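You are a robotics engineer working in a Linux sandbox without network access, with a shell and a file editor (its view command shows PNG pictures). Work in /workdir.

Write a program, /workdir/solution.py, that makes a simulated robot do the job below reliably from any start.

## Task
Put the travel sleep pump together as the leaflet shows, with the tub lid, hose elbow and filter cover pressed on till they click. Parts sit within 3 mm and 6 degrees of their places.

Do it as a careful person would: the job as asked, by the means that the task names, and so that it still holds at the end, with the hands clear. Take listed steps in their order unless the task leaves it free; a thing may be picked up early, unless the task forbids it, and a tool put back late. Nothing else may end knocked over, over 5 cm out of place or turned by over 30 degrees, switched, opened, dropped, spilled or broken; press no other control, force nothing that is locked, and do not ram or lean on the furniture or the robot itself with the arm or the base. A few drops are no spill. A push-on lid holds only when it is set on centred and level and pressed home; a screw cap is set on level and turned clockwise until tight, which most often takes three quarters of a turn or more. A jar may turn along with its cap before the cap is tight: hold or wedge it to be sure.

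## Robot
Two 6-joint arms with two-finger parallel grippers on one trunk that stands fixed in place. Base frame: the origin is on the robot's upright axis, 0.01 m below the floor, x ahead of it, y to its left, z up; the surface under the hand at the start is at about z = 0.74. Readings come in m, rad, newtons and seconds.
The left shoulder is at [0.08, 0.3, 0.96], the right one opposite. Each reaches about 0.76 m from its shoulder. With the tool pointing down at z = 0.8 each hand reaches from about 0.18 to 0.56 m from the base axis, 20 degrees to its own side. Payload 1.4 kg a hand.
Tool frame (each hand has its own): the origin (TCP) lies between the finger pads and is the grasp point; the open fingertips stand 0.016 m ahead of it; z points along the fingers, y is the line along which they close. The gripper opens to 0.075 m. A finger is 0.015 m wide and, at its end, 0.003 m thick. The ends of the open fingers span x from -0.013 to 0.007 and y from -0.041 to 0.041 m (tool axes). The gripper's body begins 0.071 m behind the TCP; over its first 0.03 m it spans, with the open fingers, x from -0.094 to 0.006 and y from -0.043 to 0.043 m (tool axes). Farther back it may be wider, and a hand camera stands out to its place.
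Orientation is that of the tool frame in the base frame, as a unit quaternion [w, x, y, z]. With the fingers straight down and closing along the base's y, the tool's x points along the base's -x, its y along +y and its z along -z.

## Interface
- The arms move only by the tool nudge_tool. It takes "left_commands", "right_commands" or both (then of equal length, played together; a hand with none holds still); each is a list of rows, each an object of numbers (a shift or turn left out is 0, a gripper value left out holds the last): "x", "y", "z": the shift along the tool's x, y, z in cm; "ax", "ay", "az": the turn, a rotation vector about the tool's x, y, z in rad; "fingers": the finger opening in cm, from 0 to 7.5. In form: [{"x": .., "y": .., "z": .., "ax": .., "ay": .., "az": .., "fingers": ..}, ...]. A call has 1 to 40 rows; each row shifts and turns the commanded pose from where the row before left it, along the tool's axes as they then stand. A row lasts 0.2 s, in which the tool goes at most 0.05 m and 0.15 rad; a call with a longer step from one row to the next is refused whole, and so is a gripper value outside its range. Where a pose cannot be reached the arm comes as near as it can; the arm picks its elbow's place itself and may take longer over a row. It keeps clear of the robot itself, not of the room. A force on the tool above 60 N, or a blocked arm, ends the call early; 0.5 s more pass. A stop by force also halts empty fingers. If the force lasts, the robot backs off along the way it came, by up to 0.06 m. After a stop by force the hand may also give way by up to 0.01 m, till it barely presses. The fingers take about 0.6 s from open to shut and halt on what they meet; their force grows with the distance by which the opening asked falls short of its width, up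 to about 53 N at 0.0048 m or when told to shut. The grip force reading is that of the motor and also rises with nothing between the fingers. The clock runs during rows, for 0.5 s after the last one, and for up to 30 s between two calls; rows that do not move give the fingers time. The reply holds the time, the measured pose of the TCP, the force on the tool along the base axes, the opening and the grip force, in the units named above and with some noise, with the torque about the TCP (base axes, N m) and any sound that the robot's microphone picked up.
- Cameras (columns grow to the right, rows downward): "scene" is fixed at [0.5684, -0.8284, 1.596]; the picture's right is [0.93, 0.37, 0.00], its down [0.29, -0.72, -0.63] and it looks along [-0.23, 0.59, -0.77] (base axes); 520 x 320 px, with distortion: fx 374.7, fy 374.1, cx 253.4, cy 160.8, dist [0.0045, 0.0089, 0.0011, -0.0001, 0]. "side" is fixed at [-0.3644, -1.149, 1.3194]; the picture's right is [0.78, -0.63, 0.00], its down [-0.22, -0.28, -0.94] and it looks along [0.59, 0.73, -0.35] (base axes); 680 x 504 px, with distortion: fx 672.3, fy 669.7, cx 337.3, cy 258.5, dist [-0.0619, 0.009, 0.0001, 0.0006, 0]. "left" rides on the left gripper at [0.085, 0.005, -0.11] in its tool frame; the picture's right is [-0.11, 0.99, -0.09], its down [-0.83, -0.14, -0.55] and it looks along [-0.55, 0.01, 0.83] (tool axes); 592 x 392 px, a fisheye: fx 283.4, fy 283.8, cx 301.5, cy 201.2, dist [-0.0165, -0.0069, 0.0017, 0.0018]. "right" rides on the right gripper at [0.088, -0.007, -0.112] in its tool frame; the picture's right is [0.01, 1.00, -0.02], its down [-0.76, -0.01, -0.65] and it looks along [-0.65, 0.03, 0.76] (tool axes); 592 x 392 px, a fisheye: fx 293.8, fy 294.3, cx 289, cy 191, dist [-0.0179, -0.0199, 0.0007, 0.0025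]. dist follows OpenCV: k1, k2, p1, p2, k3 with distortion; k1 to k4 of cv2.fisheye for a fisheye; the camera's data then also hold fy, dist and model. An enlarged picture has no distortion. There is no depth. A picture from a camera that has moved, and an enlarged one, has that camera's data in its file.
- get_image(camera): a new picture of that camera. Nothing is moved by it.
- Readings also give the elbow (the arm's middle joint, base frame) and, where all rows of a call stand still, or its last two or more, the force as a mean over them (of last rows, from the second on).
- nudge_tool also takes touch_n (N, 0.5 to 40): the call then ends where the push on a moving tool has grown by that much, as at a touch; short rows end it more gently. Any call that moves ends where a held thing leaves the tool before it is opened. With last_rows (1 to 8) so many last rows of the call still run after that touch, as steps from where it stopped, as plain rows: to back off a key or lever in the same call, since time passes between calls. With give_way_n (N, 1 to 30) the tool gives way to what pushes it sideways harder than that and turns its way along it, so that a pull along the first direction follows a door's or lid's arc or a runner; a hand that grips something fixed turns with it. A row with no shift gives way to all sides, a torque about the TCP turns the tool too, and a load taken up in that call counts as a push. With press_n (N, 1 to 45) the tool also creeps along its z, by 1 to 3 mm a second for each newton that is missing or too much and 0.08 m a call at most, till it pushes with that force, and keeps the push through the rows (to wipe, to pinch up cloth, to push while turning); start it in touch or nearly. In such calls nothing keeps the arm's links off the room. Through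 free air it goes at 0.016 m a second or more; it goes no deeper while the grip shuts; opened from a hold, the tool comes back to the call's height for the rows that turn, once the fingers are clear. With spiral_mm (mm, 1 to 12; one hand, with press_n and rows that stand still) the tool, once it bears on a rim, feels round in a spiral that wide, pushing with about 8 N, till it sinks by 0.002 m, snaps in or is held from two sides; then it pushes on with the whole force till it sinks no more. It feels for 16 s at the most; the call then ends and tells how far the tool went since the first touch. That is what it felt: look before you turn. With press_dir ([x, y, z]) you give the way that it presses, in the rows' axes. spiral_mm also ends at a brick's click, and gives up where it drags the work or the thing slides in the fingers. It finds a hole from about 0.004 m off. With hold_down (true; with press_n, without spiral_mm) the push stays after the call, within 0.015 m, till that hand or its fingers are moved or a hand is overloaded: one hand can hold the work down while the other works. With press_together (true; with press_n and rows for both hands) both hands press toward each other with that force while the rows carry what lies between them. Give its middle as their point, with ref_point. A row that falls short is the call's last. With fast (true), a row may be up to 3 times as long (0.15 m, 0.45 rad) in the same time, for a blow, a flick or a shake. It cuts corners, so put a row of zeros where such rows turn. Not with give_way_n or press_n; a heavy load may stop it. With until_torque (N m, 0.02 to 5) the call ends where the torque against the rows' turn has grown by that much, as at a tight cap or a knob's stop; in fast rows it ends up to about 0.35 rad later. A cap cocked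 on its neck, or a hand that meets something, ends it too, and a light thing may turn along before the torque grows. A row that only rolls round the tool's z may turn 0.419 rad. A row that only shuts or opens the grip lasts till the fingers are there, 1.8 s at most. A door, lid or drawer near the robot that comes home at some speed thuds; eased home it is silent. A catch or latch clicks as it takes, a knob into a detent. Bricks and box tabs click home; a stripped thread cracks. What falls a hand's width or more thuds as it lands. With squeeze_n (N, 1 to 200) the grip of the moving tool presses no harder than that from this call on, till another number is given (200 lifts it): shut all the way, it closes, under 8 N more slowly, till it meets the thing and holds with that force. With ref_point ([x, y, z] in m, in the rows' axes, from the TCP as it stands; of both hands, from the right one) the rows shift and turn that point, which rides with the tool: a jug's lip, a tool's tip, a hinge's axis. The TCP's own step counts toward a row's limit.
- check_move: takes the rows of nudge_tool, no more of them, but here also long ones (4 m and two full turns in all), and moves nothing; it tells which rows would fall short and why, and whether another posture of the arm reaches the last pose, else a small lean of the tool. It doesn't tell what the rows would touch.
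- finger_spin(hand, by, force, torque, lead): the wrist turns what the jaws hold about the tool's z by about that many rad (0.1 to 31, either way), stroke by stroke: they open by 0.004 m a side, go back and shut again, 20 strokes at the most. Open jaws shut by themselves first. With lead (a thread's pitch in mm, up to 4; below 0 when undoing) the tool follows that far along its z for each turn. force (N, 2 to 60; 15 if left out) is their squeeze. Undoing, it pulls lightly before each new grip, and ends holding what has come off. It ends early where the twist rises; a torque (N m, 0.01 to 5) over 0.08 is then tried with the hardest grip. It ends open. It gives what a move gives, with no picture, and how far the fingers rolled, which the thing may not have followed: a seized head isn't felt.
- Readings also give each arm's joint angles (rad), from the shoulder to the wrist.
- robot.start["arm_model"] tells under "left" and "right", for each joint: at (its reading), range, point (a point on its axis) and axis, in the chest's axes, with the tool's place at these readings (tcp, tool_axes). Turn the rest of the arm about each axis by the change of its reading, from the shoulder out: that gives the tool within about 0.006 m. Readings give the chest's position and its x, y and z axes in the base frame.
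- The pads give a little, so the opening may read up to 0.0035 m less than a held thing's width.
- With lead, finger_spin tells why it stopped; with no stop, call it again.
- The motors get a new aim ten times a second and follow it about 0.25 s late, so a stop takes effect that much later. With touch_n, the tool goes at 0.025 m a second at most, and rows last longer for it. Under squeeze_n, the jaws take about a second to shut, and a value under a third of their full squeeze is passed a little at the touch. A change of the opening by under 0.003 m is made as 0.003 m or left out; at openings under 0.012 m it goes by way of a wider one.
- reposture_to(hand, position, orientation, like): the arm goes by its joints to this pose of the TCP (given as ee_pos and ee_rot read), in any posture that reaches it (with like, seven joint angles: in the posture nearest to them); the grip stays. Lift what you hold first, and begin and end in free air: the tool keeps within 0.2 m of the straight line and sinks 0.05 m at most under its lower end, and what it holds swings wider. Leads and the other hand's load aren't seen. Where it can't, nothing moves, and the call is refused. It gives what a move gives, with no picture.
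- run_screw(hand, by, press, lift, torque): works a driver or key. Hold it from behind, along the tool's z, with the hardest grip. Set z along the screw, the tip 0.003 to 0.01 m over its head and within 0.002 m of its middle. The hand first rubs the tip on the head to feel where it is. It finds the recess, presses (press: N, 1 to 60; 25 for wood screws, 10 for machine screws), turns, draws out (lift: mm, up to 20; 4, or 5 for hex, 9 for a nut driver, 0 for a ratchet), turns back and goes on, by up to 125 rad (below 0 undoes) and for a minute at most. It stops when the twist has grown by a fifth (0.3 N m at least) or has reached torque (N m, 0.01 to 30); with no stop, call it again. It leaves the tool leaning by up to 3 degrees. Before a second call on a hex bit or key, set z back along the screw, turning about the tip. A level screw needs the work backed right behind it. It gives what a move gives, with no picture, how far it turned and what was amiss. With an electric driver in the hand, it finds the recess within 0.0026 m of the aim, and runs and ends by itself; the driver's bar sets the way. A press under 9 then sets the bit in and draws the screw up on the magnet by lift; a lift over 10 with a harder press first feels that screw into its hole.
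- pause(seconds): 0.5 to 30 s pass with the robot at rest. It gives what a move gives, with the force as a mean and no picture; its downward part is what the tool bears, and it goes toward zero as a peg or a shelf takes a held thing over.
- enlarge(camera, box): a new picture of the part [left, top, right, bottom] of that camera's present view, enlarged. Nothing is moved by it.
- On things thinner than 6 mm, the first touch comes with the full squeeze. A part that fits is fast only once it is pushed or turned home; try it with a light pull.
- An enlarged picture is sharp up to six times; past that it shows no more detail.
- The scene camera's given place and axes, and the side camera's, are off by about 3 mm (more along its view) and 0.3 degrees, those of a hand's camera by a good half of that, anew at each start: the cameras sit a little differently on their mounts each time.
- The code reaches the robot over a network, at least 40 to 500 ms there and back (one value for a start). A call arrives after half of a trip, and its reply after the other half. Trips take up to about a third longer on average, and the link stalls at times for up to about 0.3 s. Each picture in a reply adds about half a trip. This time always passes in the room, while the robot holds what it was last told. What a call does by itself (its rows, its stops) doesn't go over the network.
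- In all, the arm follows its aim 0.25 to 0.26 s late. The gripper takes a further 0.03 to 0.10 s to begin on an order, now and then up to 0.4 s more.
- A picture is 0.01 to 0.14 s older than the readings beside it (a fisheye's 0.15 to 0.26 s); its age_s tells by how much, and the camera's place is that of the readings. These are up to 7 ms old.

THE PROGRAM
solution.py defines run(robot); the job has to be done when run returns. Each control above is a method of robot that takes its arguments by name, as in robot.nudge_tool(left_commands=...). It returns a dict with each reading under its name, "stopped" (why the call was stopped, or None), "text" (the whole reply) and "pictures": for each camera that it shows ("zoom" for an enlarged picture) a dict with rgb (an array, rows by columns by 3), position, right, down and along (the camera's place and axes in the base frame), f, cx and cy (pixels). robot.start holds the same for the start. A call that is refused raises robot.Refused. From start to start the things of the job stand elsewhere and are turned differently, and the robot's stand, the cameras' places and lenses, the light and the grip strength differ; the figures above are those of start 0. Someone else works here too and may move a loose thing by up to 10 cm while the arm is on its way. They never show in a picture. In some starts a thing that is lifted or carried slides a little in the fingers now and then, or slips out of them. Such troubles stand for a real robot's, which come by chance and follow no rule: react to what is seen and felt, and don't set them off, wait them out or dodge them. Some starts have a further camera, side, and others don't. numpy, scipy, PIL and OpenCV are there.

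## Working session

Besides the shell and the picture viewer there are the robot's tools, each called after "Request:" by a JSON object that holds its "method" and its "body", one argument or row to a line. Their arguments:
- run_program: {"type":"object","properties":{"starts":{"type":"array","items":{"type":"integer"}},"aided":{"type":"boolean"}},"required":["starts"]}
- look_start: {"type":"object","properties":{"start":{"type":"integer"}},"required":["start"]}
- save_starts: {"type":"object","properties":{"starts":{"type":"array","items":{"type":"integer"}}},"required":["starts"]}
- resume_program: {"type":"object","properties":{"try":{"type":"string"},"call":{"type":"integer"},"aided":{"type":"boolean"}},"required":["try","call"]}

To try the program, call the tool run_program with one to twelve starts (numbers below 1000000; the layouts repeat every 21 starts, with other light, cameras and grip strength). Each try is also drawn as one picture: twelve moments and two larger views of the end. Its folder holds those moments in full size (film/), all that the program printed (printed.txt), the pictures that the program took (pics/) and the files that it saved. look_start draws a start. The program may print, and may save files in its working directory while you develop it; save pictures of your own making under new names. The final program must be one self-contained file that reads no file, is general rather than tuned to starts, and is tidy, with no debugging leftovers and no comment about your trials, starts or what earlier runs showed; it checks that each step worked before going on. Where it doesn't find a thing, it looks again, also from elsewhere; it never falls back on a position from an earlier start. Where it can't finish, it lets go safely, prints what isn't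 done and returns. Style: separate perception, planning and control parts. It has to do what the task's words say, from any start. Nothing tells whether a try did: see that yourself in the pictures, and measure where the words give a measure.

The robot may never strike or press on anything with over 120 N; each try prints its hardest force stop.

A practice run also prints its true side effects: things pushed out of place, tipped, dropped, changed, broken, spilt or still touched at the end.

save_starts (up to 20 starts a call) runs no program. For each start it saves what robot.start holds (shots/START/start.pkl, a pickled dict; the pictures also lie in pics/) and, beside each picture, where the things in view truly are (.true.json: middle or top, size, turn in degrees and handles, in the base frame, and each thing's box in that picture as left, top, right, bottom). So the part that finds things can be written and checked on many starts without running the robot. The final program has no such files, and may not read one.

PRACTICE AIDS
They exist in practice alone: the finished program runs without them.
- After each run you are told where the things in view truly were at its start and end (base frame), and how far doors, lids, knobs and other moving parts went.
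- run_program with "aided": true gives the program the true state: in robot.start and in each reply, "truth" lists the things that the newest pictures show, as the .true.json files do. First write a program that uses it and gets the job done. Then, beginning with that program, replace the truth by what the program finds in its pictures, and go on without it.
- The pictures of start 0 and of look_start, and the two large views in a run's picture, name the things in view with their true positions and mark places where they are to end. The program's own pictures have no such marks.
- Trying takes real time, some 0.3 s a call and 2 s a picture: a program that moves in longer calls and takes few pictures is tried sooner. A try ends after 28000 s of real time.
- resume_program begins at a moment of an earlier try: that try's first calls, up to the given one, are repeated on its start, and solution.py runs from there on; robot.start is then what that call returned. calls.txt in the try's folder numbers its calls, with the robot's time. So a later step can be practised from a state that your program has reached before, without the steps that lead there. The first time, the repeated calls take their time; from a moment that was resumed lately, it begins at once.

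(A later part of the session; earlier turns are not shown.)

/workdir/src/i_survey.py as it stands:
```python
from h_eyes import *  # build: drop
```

```bash
cd /workdir && cat src/f_fit.py src/g_world.py src/h_eyes.py
```

```text
from e_things import *  # build: drop


def spread(shift, angle):
    """The covariance of a small motion (three shifts, three turns) with these deviations."""
    return np.diag(np.concatenate([np.broadcast_to(shift, 3), np.broadcast_to(angle, 3)]) ** 2)


class Body:
    """A shape at a size and a pose. Small motions of a body turn about its pivot, in outer axes."""

    def __init__(self, shape, scale, frame):
        self.shape, self.scale, self.pose = shape, scale, frame

    def at(self, frame):
        return Body(self.shape, self.scale, frame)

    def pivot(self):
        return apply(self.pose, self.shape.middle * self.scale)

    def blocks(self):
        return carry_planes(self.pose, self.shape.blocks * (1, 1, 1, self.scale))

    def moved(self, motion):
        return self.at(small_motion(motion, self.pivot()) @ self.pose)


def small_motion(motion, pivot):
    rotation = turn(motion[3:])
    return pose(pivot + motion[:3] - rotation @ pivot, rotation)


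class Contour:
    """Evenly spread points on those edges of a body that a picture should show."""

    def __init__(self, picture, body, blocks, count):
        shape = body.shape
        eye = picture.pose[:3, 3]
        sight = unit(apply(inverse(body.pose), eye) / body.scale - shape.ends[:, 0])
        facing = (np.einsum("nfk,nk->nf", shape.faces, sight) > 0).sum(axis=1)
        weights = np.where(facing == 1, shape.weights[:, 0], np.where(facing == 2, shape.weights[:, 1], 0))
        edges = np.flatnonzero(weights)
        ends = apply(body.pose, shape.ends[edges] * body.scale)
        along = ends[:, 1] - ends[:, 0]
        lengths = np.linalg.norm(np.cross(along, unit(ends[:, 0] - eye)), axis=1) + 1e-9
        totals = np.cumsum(lengths)
        stations = (np.arange(count) + 0.5) * totals[-1] / count
        index = np.searchsorted(totals, stations)
        shares = (totals[index] - stations) / lengths[index]
        points = ends[index, 1] - along[index] * shares[:, None]
        pixels = picture.project(points)
        shown = np.all((pixels > 3) & (pixels < picture.size - 4), axis=1)
        shown[shown] = ~hidden(eye, points[shown], np.vstack([body.blocks(), blocks]))
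        index, self.shares = index[shown], shares[shown]
        self.edges, self.points, self.pixels = edges[index], points[shown], pixels[shown]
        self.weights = weights[self.edges]
        self.tones = np.where(facing[self.edges] == 1, shape.tones[self.edges], 0)
        self.tangents = unit(picture.project(self.points + 1e-4 * unit(along[index])) - self.pixels)
        self.normals = self.tangents[:, ::-1] * (1, -1)
        outward = picture.project(self.points + 1e-4 * shape.outward[self.edges] @ body.pose[:3, :3].T) - self.pixels
        self.normals *= np.where((outward * self.normals).sum(axis=1) < 0, -1, 1)[:, None]
        local = apply(inverse(picture.pose), self.points)
        across = self.normals * picture.focal / local[:, 2:]
        self.pulls = np.column_stack([across, -(across * local[:, :2]).sum(axis=1) / local[:, 2]]) @ picture.pose[:3, :3].T
        self.zoom = np.linalg.norm(self.pulls, axis=1)
        self.pulls /= self.zoom[:, None]
        self.spacing = totals[-1] / count

    def rates(self, pivot):
        """How far each point goes across its edge, in metres as seen, for a small motion."""
        return np.hstack([self.pulls, np.cross(self.points - pivot, self.pulls)])

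    def profiles(self, picture, reach, steps):
        """The strength (0 to 1) of edges in the picture at even steps across each point, and the steps."""
        offsets = np.linspace(-reach, reach, steps)
        step = offsets[1] - offsets[0]
        if not len(self.points):
            return np.zeros((0, steps), np.float32), offsets
        slopes, floor = picture.slopes(step * np.median(self.zoom))
        centres = self.pixels[:, None] + (self.normals * self.zoom[:, None])[:, None] * offsets[:, None]
        change = 0
        for along in np.linspace(-0.4, 0.4, 5) * min(self.spacing, 4 * MM):
            places = (centres + (self.tangents * (along * self.zoom)[:, None])[:, None]).astype(np.float32)
            for axis in (0, 1):
                change = change + (cv2.remap(slopes[axis], places, None, cv2.INTER_LINEAR)
                                   * self.normals[:, axis, None, None].astype(np.float32) / 5)
        power = np.linalg.norm(change, axis=2)
        power[change[..., 0] * self.tones[:, None] > 0.5 * power] *= 0.15
        return power / floor, offsets

    def peaks(self, picture, reach, keep=5):
        """Offsets and strengths (0 to 1) of the clearest edges near each point."""
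        power, offsets = self.profiles(picture, reach, 41)
        before, here, after = power[:, :-2], power[:, 1:-1], power[:, 2:]
        heights = np.where((here >= before) & (here > after), here, 0)
        between = 0.5 * (before - after) / np.minimum(before - 2 * here + after, -1e-6)
        places = offsets[1:-1] + np.clip(between, -0.5, 0.5) * (offsets[1] - offsets[0])
        best = np.argsort(-heights, axis=1)[:, :keep]
        heights = np.take_along_axis(heights, best, axis=1)
        strengths = heights ** 2 / (heights ** 2 + 2.0) * (0.6 + 0.4 * heights / (heights[:, :1] + 1e-6))
        return np.take_along_axis(places, best, axis=1), strengths


class Evidence:
    """Edges found near the contours of bodies that move as one, linear in that motion."""

    def __init__(self, views, pivot, reach, count):
        self.contours = [Contour(picture, body, blocks, count) for picture, body, blocks in views]
        found = [contour.peaks(view[0], reach) for contour, view in zip(self.contours, views)]
        self.places = np.vstack([places for places, _ in found]).astype(np.float32)
        self.strengths = np.vstack([strengths for _, strengths in found]).astype(np.float32)
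        self.rates = np.vstack([contour.rates(pivot) for contour in self.contours])
        self.weights = np.concatenate([contour.weights for contour in self.contours])
        self.noise = np.hypot(0.12 * MM, 0.5 / np.concatenate([contour.zoom for contour in self.contours]))

    def _matches(self, motions, width):
        misses = self.places - (motions @ self.rates.T).astype(np.float32)[..., None]
        widths = np.maximum(width, 1.5 * self.noise).astype(np.float32)[:, None]
        return misses, self.strengths * np.exp(-0.5 * np.minimum((misses / widths) ** 2, 60)), widths[:, 0]

    def support(self, motions, width):
        """The share of the contour that lies on edges after each of these motions."""
        return self._matches(motions, width)[1].max(axis=-1) @ self.weights / max(self.weights.sum(), 1e-9)

    def improve(self, motions, width, prior, prior_information):
        """One robust least-squares step for each motion; also gives the information in the edges."""
        misses, matches, widths = self._matches(motions, width)
        matches = matches * self.strengths
        shares = matches / (matches.sum(axis=-1, keepdims=True) + 0.15)
        worth = self.weights / widths ** 2 * min(1.0, 60 * len(self.contours) / max(len(widths), 1))
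        information = (self.rates.T * (shares.sum(axis=-1) * worth)[:, None]) @ self.rates
        pull = ((shares * misses).sum(axis=-1) * worth) @ self.rates + (prior - motions) @ prior_information
        return motions + np.linalg.solve(information + prior_information, pull[..., None])[..., 0], information


class Fit:
    """The motion that lays bodies onto their edges in the pictures.

    `views` holds (picture, body, blocks that may hide it); `doubt` is the covariance of the motion."""

    def __init__(self, views, doubt, pivot=None, count=260):
        self.pivot = views[0][1].pivot() if pivot is None else pivot
        prior_information = np.linalg.inv(doubt)
        rates = np.vstack([Contour(*view, 60).rates(self.pivot) for view in views] + [np.zeros((1, 6))])
        reach = np.clip(2.5 * np.sqrt(np.percentile(((rates @ doubt) * rates).sum(axis=1), 90)), 2 * MM, 20 * MM)
        random = np.random.default_rng(0)
        total = np.zeros(6)
        scatter = doubt
        while True:
            self.motion = small_motion(total, self.pivot)
            self.evidence = Evidence([(picture, body.at(self.motion @ body.pose), blocks)
                                      for picture, body, blocks in views], self.pivot + total[:3], reach, count)
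            tries = random.standard_normal((int(reach / MM * 60), 6)) @ np.linalg.cholesky(scatter).T
            tries = tries[np.argsort(-self.evidence.support(tries, reach / 8))[:len(tries) // 25]]
            tries[-1] = 0
            for width in reach / np.array([6, 8, 10, 14, 18, 18]):
                tries, information = self.evidence.improve(tries, width, -total, prior_information)
            supports = self.evidence.support(tries, reach / 18)
            surprise = (((tries + total) @ prior_information) * (tries + total)).sum(axis=1)
            best = np.argmax(supports - 0.002 * surprise)
            total = total + tries[best]
            if reach <= 1.5 * MM:
                break
            reach = max(reach / 3, 1.5 * MM)
            rates = self.evidence.rates
            scatter = np.linalg.inv(prior_information + rates.T @ rates / (len(rates) + 1) / (reach / 8) ** 2)
        self.vector = total
        self.motion = small_motion(total, self.pivot)
        self.information = information[best]
        self.support = float(self.evidence.support(tries[best], 0.3 * MM))
        self.shown = len(self.evidence.weights) / (count * len(views))
        self.body = views[0][1].at(self.motion @ views[0][1].pose)
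from f_fit import *  # build: drop


class Frame:
    """A rigid frame with an uncertain pose in its parent; its six numbers are a small motion about `middle`."""

    size = 6

    def __init__(self, parent, anchor, middle=np.zeros(3)):
        self.parent, self.anchor, self.middle = parent, anchor, middle

    def local(self, change):
        return small_motion(change, apply(self.anchor, self.middle)) @ self.anchor

    def absorb(self, change):
        self.anchor = self.local(change)

    def pose(self):
        return self.parent.pose() @ self.anchor if self.parent else self.anchor


class Arm:
    """An arm's readings, and the errors that lie between them and where the tool truly is."""

    OFFSETS, SAG, BASE, WOBBLE = (slice(start, start + 6) for start in range(0, 24, 6))
    WOBBLE_SPREAD = np.array([0.8 * MM] * 3 + [0.2 * DEG] * 3)
    SPREAD = np.array([0.02, 0.02, 0.02, 0.05, 0.045, 0.04, 1e-4, 0.03, 0.03, 0.08, 0.08, 1e-4,
                       0.01, 0.004, 0.004, 0.01, 0.015, 0.003, *WOBBLE_SPREAD])
    WEIGHT_AT = np.array([-0.04, 0, -0.1])
    size, parent = len(SPREAD), None

    def __init__(self, name, start):
        self.name = name
        self.kinematics = Kinematics(start["arm_model"][name], np.array(start["chest position"]))
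        self.errors = np.zeros(self.size)
        self.posture = self.kinematics.solve(self.read_tool(start))
        self.opening = start[name + "_opening"]
        self.mount = inverse(self.read_tool(start)) @ Picture(start["pictures"][name]).pose
        self.bulk = Bulk(self.mount)

    def read_tool(self, reply):
        rotation = Rotation.from_quat(np.roll(reply[self.name + "_ee_rot"], -1))
        return pose(reply[self.name + "_ee_pos"], rotation.as_matrix())

    def _slack(self, postures, errors):
        return errors[self.OFFSETS] + errors[self.SAG] * self.kinematics.levers(postures, self.WEIGHT_AT)[..., 2]

    def frames(self, postures, change=0):
        """The true poses of the tool and of the links at these readings."""
        errors = self.errors + change
        base = small_motion(errors[self.BASE], self.kinematics.foot)
        true = postures + self._slack(postures, errors)
        tools = base @ self.kinematics.forward(true) @ small_motion(errors[self.WOBBLE], np.zeros(3))
        return tools, base @ self.kinematics.links(true)

    def solve(self, tools):
        """The readings at which the tool truly has these poses, and their margins (below 0: out of reach)."""
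        base = small_motion(self.errors[self.BASE], self.kinematics.foot)
        true = self.kinematics.solve(inverse(base) @ tools @ inverse(small_motion(self.errors[self.WOBBLE], np.zeros(3))))
        postures = true - self._slack(true - self.errors[self.OFFSETS], self.errors)
        return postures, np.minimum(self.kinematics.margin(postures), self.kinematics.margin(true) + 0.05)

    def local(self, change):
        return self.frames(self.posture, change)[0]

    def absorb(self, change):
        self.errors = self.errors + change

    def pose(self):
        return self.local(0)

    def blocks(self, posture=None):
        return self.bulk.blocks(*self.frames(self.posture if posture is None else posture), self.opening)

    def skin(self, postures, openings):
        return self.bulk.skin(*self.frames(postures), openings)


class World:
    """What is believed of the arms, the cameras and the things: a Kalman filter over all their errors.

    The first number of the state is the size of the things against their nominal one."""

    def __init__(self, start):
        self.scale = 1.0
        self.covariance = np.array([[0.05 ** 2]])
        self.spans = {}
        self.arms = {hand: Arm(hand, start) for hand in HANDS}
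        self.cameras, self.things = {}, {}
        for arm in self.arms.values():
            self._enrol(arm, np.diag(arm.SPREAD ** 2))
        for name, data in start["pictures"].items():
            arm = self.arms.get(name)
            self.cameras[name] = Frame(arm, arm.mount if arm else Picture(data).pose)
            self._enrol(self.cameras[name], spread(2.5 * MM, 0.2 * DEG) if arm else spread(4 * MM, 0.35 * DEG))
        across = np.concatenate([arm.skin(arm.posture[None], WIDEST)[0, :, 1] for arm in self.arms.values()])
        self.free_sides = across.min() - 15 * MM, across.max() + 15 * MM    # no wall stands between these

    def _enrol(self, frame, doubt):
        if frame not in self.spans:
            self.spans[frame] = slice(len(self.covariance), len(self.covariance) + frame.size)
            self.covariance = np.pad(self.covariance, (0, frame.size))
        span = self.spans[frame]
        self.covariance[span], self.covariance[:, span] = 0, 0
        self.covariance[span, span] = doubt

    def put(self, name, frame, doubt, parent=None):
        """Takes a thing to be at this pose from now on, riding on the parent; the doubt is in the parent's axes."""
        thing = self.things.setdefault(name, Frame(None, frame, SHAPES[name].middle * self.scale))
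        thing.parent, thing.anchor = parent, inverse(parent.pose()) @ frame if parent else frame
        self._enrol(thing, doubt)

    def forget(self, name):
        self.things.pop(name, None)

    def loosen(self, name, doubt):
        span = self.spans[self.things[name]]
        self.covariance[span, span] += doubt

    def body(self, name):
        return Body(SHAPES[name], self.scale, self.things[name].pose())

    def held_by(self, arm):
        return next((name for name, thing in self.things.items() if thing.parent is arm), None)

    def table_height(self):
        return self.things[PUMP].pose()[2, 3]

    def seats(self, part):
        return [self.things[PUMP].pose() @ level_pose(part.seat * self.scale, heading) for heading in part.headings]

    def nearest_seat(self, part, frame):
        return min(self.seats(part), key=lambda seat: gap(seat, frame)[1])

    def move_arm(self, arm, posture):
        """A new reading. The part of the arm's error that no model explains fades as the joints travel."""
        kept = math.exp(-np.abs(posture - arm.posture).sum() / 0.8)
        arm.posture = posture
        arm.errors[arm.WOBBLE] *= kept
        wobble = np.arange(len(self.covariance))[self.spans[arm]][arm.WOBBLE]
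        self.covariance[wobble] *= kept
        self.covariance[:, wobble] *= kept
        self.covariance[wobble, wobble] += (1 - kept ** 2) * arm.WOBBLE_SPREAD ** 2

    def rates(self, frame, pivot):
        """The small motion of a frame, about the pivot, for a change in each number of the state."""
        rates = np.zeros((6, len(self.covariance)))
        while frame:
            outer = frame.parent.pose() if frame.parent else np.eye(4)
            back = inverse(frame.pose())
            for column, change in enumerate(np.eye(frame.size) * 1e-5, self.spans[frame].start):
                motion = (outer @ frame.local(change) @ back - np.eye(4)) / 1e-5
                rates[:, column] = [*apply(motion, pivot), motion[2, 1], motion[0, 2], motion[1, 0]]
            frame = frame.parent
        return rates

    def seen_rates(self, name, camera):
        """The same for a thing as a camera sees it: a larger thing looks like a nearer one."""
        pivot, eye = self.body(name).pivot(), self.cameras[camera]
        rates = self.rates(self.things[name], pivot) - self.rates(eye, pivot)
        rates[:3, 0] = (eye.pose()[:3, 3] - pivot) / self.scale
        return rates

    def doubt(self, rates):
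        return rates @ self.covariance @ rates.T

    def learn(self, rates, motion, noise):
        gain = np.linalg.solve(self.doubt(rates) + noise, rates @ self.covariance).T
        change = gain @ motion
        rest = np.eye(len(change)) - gain @ rates
        self.covariance = rest @ self.covariance @ rest.T + gain @ noise @ gain.T
        self.scale += change[0]
        for frame, span in self.spans.items():
            frame.absorb(change[span])
from g_world import *  # build: drop

NO_BLOCKS = np.zeros((0, 6, 4))
LEAST_SUPPORT = 0.5     # the share of a thing's contour that has to lie on edges for it to count as seen
LEAST_SHOWN = 0.2


class Eyes:
    """Takes pictures and lets the world learn from what they show."""

    def __init__(self, robot, world):
        self.robot, self.world = robot, world
        self.lenses = {camera: Picture(data) for camera, data in robot.start["pictures"].items()}

    def take(self, camera, box=None):
        if box is None:
            picture = Picture(self.robot.get_image(camera=camera)["pictures"][camera])
        else:
            picture = Picture(self.robot.enlarge(camera=camera, box=[float(side) for side in box])["pictures"]["zoom"])
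        if camera in HANDS:
            arm = self.world.arms[camera]
            self.world.move_arm(arm, arm.kinematics.solve(picture.pose @ inverse(arm.mount)))
        picture.camera = camera
        picture.readings = [(arm, arm.posture, arm.opening) for arm in self.world.arms.values()]
        return picture

    def lens(self, camera):
        self.lenses[camera].pose = self.world.cameras[camera].pose()
        return self.lenses[camera]

    def close_up(self, camera, points, border):
        """An enlarged picture of these points with a border around them."""
        lens = self.lens(camera)
        pixels = np.clip(lens.project(points), 0, lens.size)
        low, high = pixels.min(axis=0), pixels.max(axis=0)
        border = border * lens.focal[0] / np.linalg.norm(points.mean(axis=0) - lens.pose[:3, 3])
        half = np.minimum(np.maximum((high - low) / 2 + border, lens.size / 12), (190, lens.size[1] / 2))
        middle = np.clip((low + high) / 2, half, lens.size - half)
        return self.take(camera, [*(middle - half), *(middle + half)])

    def blocks(self, without=None):
        """The bulk of all that may hide a thing."""
        return np.vstack([arm.blocks() for arm in self.world.arms.values()]
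                         + [self.world.body(name).blocks() for name in self.world.things if name != without])

    def share_in_view(self, camera, name):
        return len(Contour(self.lens(camera), self.world.body(name), self.blocks(name), 100).points) / 100

    def _learn(self, fit, doubt, rates, eye, radius):
        """Hands a fit to the filter, unless it is too weak or too far from what was expected."""
        if fit.shown < LEAST_SHOWN or fit.support < LEAST_SUPPORT:
            return False
        information = fit.information + np.linalg.inv(spread(0.1, 1))
        motion = np.linalg.solve(information, (fit.information + np.linalg.inv(doubt)) @ fit.vector)
        sight = np.pad(fit.pivot - eye, (0, 3))
        noise = (np.linalg.inv(information) + np.outer(sight, sight) * (0.15 * MM / radius) ** 2
                 + spread(0.15 * MM + 0.0003 * np.linalg.norm(sight), 0.25 * MM / radius))
        if motion @ np.linalg.solve(self.world.doubt(rates) + noise, motion) > 40:
            return False
        self.world.learn(rates, motion, noise)
        return True

    def measure(self, picture, name):
        """Fits a thing to a picture; tells whether it was seen where it should be."""
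        picture.pose = self.world.cameras[picture.camera].pose()
        body, rates = self.world.body(name), self.world.seen_rates(name, picture.camera)
        doubt = 2 * self.world.doubt(rates) + spread(0.7 * MM, 0.5 * DEG)
        fit = Fit([(picture, body, self.blocks(name))], doubt)
        return self._learn(fit, doubt, rates, picture.pose[:3, 3], body.shape.radius)

    def look_at(self, name, cameras):
        """Measures a thing with those of the cameras that face it. Tells whether any saw it; None if none could."""
        seen = []
        for camera in cameras:
            if camera in self.lenses and self.share_in_view(camera, name) > LEAST_SHOWN:
                body = self.world.body(name)
                picture = self.close_up(camera, apply(body.pose, body.shape.points * body.scale), 20 * MM)
                seen.append(self.measure(picture, name))
        return any(seen) if seen else None

    def find_own_fingers(self, hand):
        """Measures how the hand's camera truly sits, by where it sees the fingertips."""
        arm, camera = self.world.arms[hand], self.world.cameras[hand]
        shape = fingertip_shape(arm.opening)
        picture = self.close_up(hand, apply(arm.pose(), shape.points), 8 * MM)
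        picture.pose = camera.pose()
        pivot = arm.pose()[:3, 3]
        rates = self.world.rates(arm, pivot) - self.world.rates(camera, pivot)
        doubt = 2 * self.world.doubt(rates)
        fit = Fit([(picture, Body(shape, 1.0, arm.pose()), NO_BLOCKS)], doubt, pivot)
        return self._learn(fit, doubt, rates, picture.pose[:3, 3], shape.radius)
```

```bash
cd /workdir && cat src/j_planner.py src/k_paths.py
```

```text
from i_survey import *  # build: drop

# ======================================================================================
# Planning: grasps, viewpoints and paths that are in reach and touch nothing.
# ======================================================================================

HOVER = 45 * MM             # how far above a grasp the hand stops to look
ROOMY = 4.0                 # a clearance of this many allowances is as good as any


def wide_opening(width):
    return np.minimum(width + 20 * MM, WIDEST)


def loose_opening(width):
    return np.maximum(width + 6 * MM, 12.5 * MM)


class Obstacles:
    """All that one arm has to keep clear of."""

    def __init__(self, world, arm, without=(), with_other_arm=True):
        self.table = world.table_height()
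        self.groups = []
        for name in world.things:
            if name not in without and name != world.held_by(arm):
                self.add(world.body(name))
        for other in world.arms.values():
            if with_other_arm and other is not arm:
                self.add_arm(other, other.posture, 15 * MM)
        sides = [thing.pose()[1, 3] + side * (0.45 if name == PUMP else 0.16)
                 for name, thing in world.things.items() if not thing.parent for side in (1, -1)]
        world.free_sides = self.sides = min(*sides, *world.free_sides), max(*sides, *world.free_sides)

    def add(self, body):
        self._add_group(body.blocks(), apply(body.pose, body.shape.points * body.scale), 30 * MM)

    def add_arm(self, arm, posture, berth):
        self._add_group(arm.blocks(posture) + (0, 0, 0, berth), arm.skin(posture[None], WIDEST)[0], berth + 45 * MM)

    def _add_group(self, blocks, points, reach):
        self.groups.append((blocks.astype(np.float32), points.min(axis=0) - reach, points.max(axis=0) + reach))

    def distances(self, points):
        """How far points are from the nearest obstacle, at the least."""
        x, y, z = flat = np.ascontiguousarray(points.reshape(-1, 3).T, np.float32)
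        trunk = np.minimum(np.maximum(x - 0.16, z - 0.90), np.maximum(x - 0.06, np.abs(y) - 0.06))
        nearest = np.minimum.reduce([z - self.table, y - self.sides[0], self.sides[1] - y, trunk])
        for blocks, low, high in self.groups:
            near = np.flatnonzero((z < high[2]) & (y > low[1]) & (y < high[1]) & (x > low[0]) & (x < high[0]))
            gaps = (blocks[..., :3] @ flat[:, near] - blocks[..., 3:]).max(axis=1).min(axis=0)
            nearest[near] = np.minimum(nearest[near], gaps)
        return nearest.reshape(points.shape[:-1])

    def clearance(self, arm, postures, openings, floor=0.0, extra=0.0):
        """For each posture, the least ratio of a skin point's distance to its allowance (below 1: too near)."""
        if not len(postures):
            return np.zeros(0)
        points, allowance = arm.skin(postures, openings), arm.bulk.allowance
        floors = np.where(allowance > 3 * MM, 0, floor)
        distances = np.minimum(self.distances(points), points[..., 2] - floors)
        return np.minimum((distances / (allowance + np.reshape(extra, (-1, 1)))).min(axis=1), ROOMY)


class Grasps:
    """Many ways to hold a part: poses of the tool in the part's frame, with a cost for a weak hold."""

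    def __init__(self, world, part, frames, random, count=50000):
        found = []
        for grip in part.grips:
            tools = self._sample(grip.half * world.scale, random, count // len(part.grips))
            place = pose(grip.at * world.scale, grip.axes)
            tools = tools[np.any([maybe_in_reach(arm, frame @ place @ tools)
                                  for arm in world.arms.values() for frame in frames], axis=0)]
            costs = grip.penalty + self._weakness(tools, grip.half * world.scale, place)
            holds = np.isfinite(costs)
            found.append((place @ tools[holds], costs[holds], np.full(holds.sum(), grip)))
        self.tools, self.costs, self.grips = (np.concatenate(column) for column in zip(*found))
        self.widths = np.array([grip.width for grip in self.grips]) * world.scale

    @staticmethod
    def _sample(half, random, count):
        """Tool poses that lay a point of the pads' middle line on a point of the patch."""
        rotations = turns(1, random.uniform(0, 2 * math.pi, count)) @ turns(2, math.pi * random.integers(2, size=count))
        contacts = np.insert(random.uniform(-1, 1, (count, 2)) * half, 1, 0, axis=1)
        pads = np.array([0.5, 0, 16]) * MM + random.uniform(2.5 * MM, 12 * MM, (count, 1)) * (-0.2, 0, -1)
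        return poses(contacts - (rotations @ pads[..., None])[..., 0], rotations)

    @staticmethod
    def _weakness(tools, halves, place):
        """A hold is weak where the pads cover little of the patch, or do so far from the part's axis."""
        grid = np.meshgrid(*(np.linspace(-half, half, 1 + int(half / (0.8 * MM))) for half in halves))
        patch = np.insert(np.reshape(grid, (2, -1)).T, 1, 0, axis=1)
        across, _, along = np.moveaxis(apply(inverse(tools).astype(np.float32), patch.astype(np.float32)), -1, 0) / MM
        covered = (along < 14) & (along > -10) & (across < 4.5) & (across > np.maximum(-11, along / 2 - 11))
        shares = covered / np.maximum(covered.sum(axis=1, keepdims=True), 1)
        centres = shares @ patch
        extent = np.sqrt(np.maximum(shares @ (patch ** 2).sum(axis=1) - (centres ** 2).sum(axis=1), 0))
        lever = np.linalg.norm(apply(place, centres)[:, :2], axis=1)
        return np.where(extent > 0.5 * MM, 5 * MM / (extent + 0.5 * MM) + lever / (50 * MM), np.inf).astype(np.float32)


def maybe_in_reach(arm, tools):
    """A quick test that leaves the arm's errors out and is generous for it."""
    likely = tools[:, 2, 2] < 0.1
    likely[likely] = arm.kinematics.margin(arm.kinematics.solve(shifted(tools[likely], (-20 * MM, 0, 0)))) > -0.15
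    return likely


def reach_costs(arm, tools, lift):
    """The cost of working at tool poses that must also be in reach when lifted."""
    costs = np.full(len(tools), np.inf)
    likely = np.flatnonzero(maybe_in_reach(arm, tools))
    margin = np.minimum(arm.solve(tools[likely])[1], arm.solve(shifted(tools[likely], lift * UP))[1])
    tilt = np.arccos(np.clip(-tools[likely, 2, 2], -1, 1))
    costs[likely] = np.where(margin > 0.05, 0.08 / np.maximum(margin, 0.05) + 0.5 * tilt ** 2, np.inf)
    return costs


class Station:
    """A pose at which a part is taken or left, with what each grasp costs there for each arm.

    The costs first tell only of reach; `check` adds what a grasp would come near."""

    def __init__(self, world, part, grasps, frame, seat=False, penalty=0.0):
        self.world, self.part, self.grasps, self.seat, self.penalty = world, part, grasps, seat, penalty
        self.body = Body(part.shape, world.scale, frame)
        lift = part.lead + 20 * MM if seat else HOVER
        self.costs = np.float32([reach_costs(arm, frame @ grasps.tools, lift) for arm in world.arms.values()])
        self.checked = np.zeros(self.costs.shape, bool)
        self.shorts = np.zeros_like(self.costs)

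    def check(self, hands, grasps):
        shares = np.array([0, 0.5, 1] if self.seat else [0])
        for hand, arm in enumerate(self.world.arms.values()):
            chosen = grasps[(hands == hand) & ~self.checked[hands, grasps]]
            if len(chosen):
                clearance = np.array([self._clearance(arm, chosen, share * self.part.short) for share in shares])
                costs = np.where(clearance >= 1, 1.2 / np.maximum(clearance, 1), np.inf) + 0.4 * shares[:, None]
                self.costs[hand, chosen] += costs.min(axis=0)
                self.shorts[hand, chosen] = shares[costs.argmin(axis=0)] * self.part.short
                self.checked[hand, chosen] = True

    def _clearance(self, arm, chosen, short):
        body = self.body.at(shifted(self.body.pose, short * UP))
        tools, widths = body.pose @ self.grasps.tools[chosen], self.grasps.widths[chosen]
        others, everything = (Obstacles(self.world, arm, [self.part.name], with_other_arm=False) for _ in range(2))
        everything.add(body)
        lowest = apply(self.body.pose, self.body.shape.points * self.body.scale)[:, 2].min()
        floor = 0 if self.seat else lowest - 1.5 * MM
        others.table = everything.table = min(others.table, lowest - 1.5 * MM)
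        opened = loose_opening(widths) if self.seat else wide_opening(widths)
        clearance = np.full(len(tools), ROOMY)
        for obstacles, openings, lift in ((everything, loose_opening(widths) + MM, 0), (others, widths, 0),
                                          (others, opened, 0), (everything, opened, 0),
                                          (everything, opened, 12 * MM), (everything, opened, 30 * MM)):
            left = np.flatnonzero(clearance >= 1)
            found = obstacles.clearance(arm, arm.solve(shifted(tools[left], lift * UP))[0], openings[left], floor)
            clearance[left] = np.minimum(clearance[left], found if obstacles is others else ROOMY * (found >= 1))
        return clearance


class Leg:
    """One carry of a part, from station to station, by the best grasp. It costs infinitely much if there is none."""

    def __init__(self, start, end):
        self.start, self.end = start, end
        grasps = start.grasps
        while True:
            costs = self.bounds(start, end)
            hands, chosen = np.unravel_index(np.argsort(costs, axis=None)[:60], costs.shape)
            self.cost = costs[hands[0], chosen[0]]
            if np.isinf(self.cost) or (start.checked & end.checked)[hands[0], chosen[0]]:
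                break
            for station in (end, start):
                open_ones = np.isfinite(start.costs[hands, chosen] + end.costs[hands, chosen])
                station.check(hands[open_ones], chosen[open_ones])
        self.arm = start.world.arms[HANDS[hands[0]]]
        self.grasp, self.grip = grasps.tools[chosen[0]], grasps.grips[chosen[0]]
        self.width, self.short = grasps.widths[chosen[0]], float(end.shorts[hands[0], chosen[0]])

    @staticmethod
    def bounds(start, end):
        return start.costs + end.costs + start.grasps.costs + end.penalty


def resting_poses(shape):
    """The ways in which a shape can lie on a table: (rotation, height of its origin, how steady it is)."""
    points = np.unique(shape.ends.reshape(-1, 3).round(5), axis=0)
    hull = spatial.ConvexHull(points)
    weight_at = shape.middle * (0.4, 0.4, 1)
    rests = []
    for *normal, offset in np.unique(hull.equations.round(4), axis=0):
        rotation = Rotation.align_vectors([-UP], [normal])[0].as_matrix()
        turned, centre = points @ rotation.T, rotation @ weight_at
        footprint = cv2.convexHull((turned[turned[:, 2] < offset + 0.3 * MM, :2] / MM).astype(np.float32))
        steadiness = cv2.pointPolygonTest(footprint, tuple(centre[:2] / MM), True) * MM / (centre[2] - offset)
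        rests.append((rotation, -offset, steadiness))
    kept = []
    for rest in sorted(rests, key=lambda rest: -rest[2]):
        if rest[2] > 0.02 and all(rest[0][2] @ other[0][2] < 0.9 for other in kept):
            kept.append(rest)
    return kept


class Router:
    """Finds how to bring a part to its seat: in one carry, or by setting it down to take it anew."""

    SET_DOWN = 1.0      # what setting a part down costs beyond the two carries

    def __init__(self, world, part, random):
        self.world, self.part = world, part
        self.grasps = Grasps(world, part, [world.body(part.name).pose, *world.seats(part)], random)
        self.seats = [Station(world, part, self.grasps, seat, seat=True) for seat in world.seats(part)]
        self.stops = []

    def legs(self):
        start = Station(self.world, self.part, self.grasps, self.world.body(self.part.name).pose)
        routes = [self._direct(start)]
        if self._cost(routes[0]) > 8:
            self.stops = [Station(self.world, self.part, self.grasps, frame, penalty=self.SET_DOWN + 0.15 / steadiness)
                          for frame, steadiness in table_poses(self.world, self.part)]
            routes.append(self._by_stop(start, self._direct, self._direct_bound))
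        if np.isinf(min(map(self._cost, routes))):
            routes.append(self._by_stop(start, lambda stop: self._by_stop(stop, self._direct, self._direct_bound),
                                        lambda stop: 1 - stop.body.pose[2, 2], wanted=1))
        best = min(routes, key=self._cost)
        return best if np.isfinite(self._cost(best)) else []

    @staticmethod
    def _cost(route):
        return sum(leg.cost for leg in route) if route else np.inf

    def _direct(self, start):
        return [min((Leg(start, seat) for seat in self.seats), key=lambda leg: leg.cost)]

    def _direct_bound(self, start):
        return min(Leg.bounds(start, seat).min() for seat in self.seats)

    def _by_stop(self, start, onward, onward_bound, wanted=6):
        untried, routes = list(self.stops), []
        while untried and len(routes) < wanted:
            bounds = [Leg.bounds(start, stop).min() + onward_bound(stop) for stop in untried]
            if np.isinf(min(bounds)):
                break
            first = Leg(start, untried.pop(np.argmin(bounds)))
            route = [first, *onward(first.end)] if np.isfinite(first.cost) else []
            if len(route) > 1 and np.isfinite(self._cost(route)):
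                routes.append(route)
        return min(routes, key=self._cost, default=[])


def table_poses(world, part):
    """Poses in which a part can be set down on the bare table, and how steady each is."""
    pump = world.body(PUMP).pivot()
    spots = np.mgrid[max(0.26, pump[0] - 0.24):0.46:0.01, pump[1] - 0.42:pump[1] + 0.42:0.01].reshape(2, -1).T
    blocks = np.vstack([world.body(name).blocks() for name in world.things if name != part.name])
    points = np.insert(spots, 2, world.table_height() + 5 * MM, axis=1)
    room = (blocks[..., :3] @ points.T - blocks[..., 3:]).max(axis=1).min(axis=0) - part.shape.radius
    spots, room = spots[room > 15 * MM], room[room > 15 * MM]
    if not len(spots):
        return []
    chosen = {np.argmin(np.linalg.norm(spots - wish, axis=1) - 1.5 * np.minimum(room, 60 * MM))
              for wish in ((0.3, 0), (0.36, 0.2), (0.36, -0.2))}
    found = []
    for index, (rotation, height, steadiness) in itertools.product(chosen, resting_poses(part.shape)):
        if steadiness > 0.12 and rotation[2, 2] > -0.9 or rotation[2, 2] > 0.9:
            for heading in np.arange(0, 360, 30) * DEG:
                turned = turns(2, heading) @ rotation
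                foot = spots[index] - (turned @ part.shape.middle)[:2]
                found.append((pose((*foot, world.table_height() + height * world.scale), turned), steadiness))
    return found
from j_planner import *  # build: drop


def raised(arm, posture, rise):
    """A posture with the tool that much higher, and drawn in if it has to be."""
    tool = arm.frames(posture)[0]
    inward = unit((arm.kinematics.foot - tool[:3, 3]) * (1, 1, 0))
    for height, draw in itertools.product((rise, rise / 2), (0, 0.015, 0.03, 0.06, -0.03, -0.06)):
        lifted, margin = arm.solve(shifted(tool, height * UP + draw * inward))
        if margin > 0.02:
            return lifted
    return posture


def fill_in(postures, step):
    """Postures along straight lines in joint space, with no joint turning more than a step between them."""
    return np.vstack([np.linspace(first, second, 2 + int(np.abs((second - first) * (1, 1, 1, 0.6, 0.6, 0.4)).max() / step))
                      for first, second in zip(postures, postures[1:])])


def path_clearance(world, arm, obstacles, waypoints):
    """The least clearance along a path; more room is asked for the farther it is from its ends."""
    postures = fill_in(waypoints, 0.03)
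    tools = arm.frames(postures)[0]
    from_ends = np.minimum(*(np.abs(postures - end).max(axis=1) for end in postures[[0, -1]]))
    extra = np.clip(0.06 * (from_ends - 0.05), 0, 15 * MM)
    clearance = obstacles.clearance(arm, postures, arm.opening, extra=extra)
    held = world.held_by(arm)
    if held:
        points = apply(tools @ world.things[held].anchor, SHAPES[held].points * world.scale)
        clearance = np.minimum(clearance, obstacles.distances(points).min(axis=1) / (3 * MM + extra))
    return clearance[from_ends > 0.02].min(initial=ROOMY)


def plan_path(world, arm, goal, random):
    """Waypoints from the arm's posture to the goal, or None if no way is free."""
    obstacles = Obstacles(world, arm)
    start = arm.posture
    heights = [arm.frames(end)[0][2, 3] - world.table_height() for end in (start, goal)]

    def candidates():
        if np.abs(goal - start).max() < 0.4 or min(heights) > 0.15:
            yield [start, goal]
        for detours, level in itertools.product((0, 12), (0.13, 0.18, 0.24)):
            first, last = (raised(arm, end, max(level - height, 15 * MM)) for end, height in zip((start, goal), heights))
            if not detours:
                yield [start, first, last, goal]
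            for _ in range(detours):
                middle = (first + last) / 2 + random.normal((0, -0.3, 0.1, 0, 0, 0), 0.25)
                if arm.kinematics.margin(middle) > 0.02:
                    yield [start, first, middle, last, goal]

    best = 0.5, None
    for waypoints in candidates():
        best = max(best, (path_clearance(world, arm, obstacles, waypoints), waypoints), key=lambda entry: entry[0])
        if best[0] >= 1:
            break
    return best[1]


def plan_viewpoint(world, arm, points, distance, random, busy=(), unlike=()):
    """A posture from which the arm's camera sees the points, from about that distance.

    It stays clear of the other arm in each of the `busy` postures, and in the last of them it looks past
    that arm. `unlike` holds lines of sight from which the new one should differ."""
    count, centre = 6000, points.mean(axis=0)
    rotations = (turns(2, random.uniform(0, 2 * math.pi, count)) @ turns(1, random.uniform(0, 1.2, count))
                 @ turns(2, random.uniform(0, 2 * math.pi, count)) @ FINGERS_DOWN)
    ranges = distance * np.exp(random.uniform(-0.3, 0.8, count))
    sights = unit(random.uniform((-0.6, -0.6, 1), (0.6, -0.25, 1), (count, 3)))
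    tools = poses(centre - (rotations @ apply(arm.mount, sights * ranges[:, None])[..., None])[..., 0], rotations)
    postures, margins = arm.solve(tools)
    eyes = (tools @ arm.mount)[:, :3, 3]
    costs = np.abs(np.log(ranges / distance)) + 0.12 * np.abs(postures - arm.posture).sum(axis=1)
    for sight in unlike:
        costs += 1.5 * (unit(centre - eyes) @ unit(sight)) ** 2
    safe = (margins > 0.08) & (tools[:, 2, 3] > world.table_height() + 0.13) & (tools[:, 0, 3] < 0.55)
    order = np.flatnonzero(safe)[np.argsort(costs[safe])]
    other = next(other for other in world.arms.values() if other is not arm)
    obstacles = Obstacles(world, arm)
    for posture in busy:
        obstacles.add_arm(other, posture, 45 * MM)
    screens = other.blocks(busy[-1] if len(busy) else None)
    for batch in np.array_split(order, len(order) // 60 + 1):
        batch = batch[obstacles.clearance(arm, postures[batch], WIDEST, extra=15 * MM) >= 1]
        if len(batch):
            return postures[min(batch, key=lambda index: costs[index] + 2 * hidden(eyes[index], points, screens).mean())]
    return None


def tool_on_spot(rotations, spot):
    """Tool poses whose lowest fingertip corner lies on the spot."""
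    corners = rotations @ TIP_CORNERS.T
    second = np.clip(0.5 + (corners[..., 2:, 0] - corners[..., 2:, 1]) / (2 * MM), 0, 1)
    return poses(spot - corners[..., 0] * (1 - second) - corners[..., 1] * second, rotations)


def plan_push(world, name, spot, opening, random):
    """The arm and the turn of its tool for pushing down on a spot of a thing, or None."""
    count, options = 3000, []
    rotations = turns(2, random.uniform(0, 2 * math.pi, count)) @ turns(1, random.uniform(-1.1, 0.5, count)) @ FINGERS_DOWN
    tools = tool_on_spot(rotations, spot)
    for arm in world.arms.values():
        postures = arm.solve(tools)[0]
        wrist_levers = np.linalg.norm(arm.kinematics.levers(postures, TIP_CORNERS[1])[:, 3:, 2], axis=1)
        costs = reach_costs(arm, tools, 25 * MM) + wrist_levers / 0.1
        best = np.argsort(costs)[:150]
        clearance = np.minimum(Obstacles(world, arm, [name], False).clearance(arm, postures[best], opening), 3 * Obstacles(
            world, arm, [], False).clearance(arm, arm.solve(shifted(tools[best], 2 * MM * UP))[0], opening) - 1)
        costs = costs[best] + np.where(clearance >= 1, 1 / np.maximum(clearance, 1), np.inf)
        options.append((costs.min(), arm, rotations[best[costs.argmin()]]))
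    cost, arm, rotation = min(options, key=lambda option: option[0])
    return (arm, rotation) if np.isfinite(cost) else None
```

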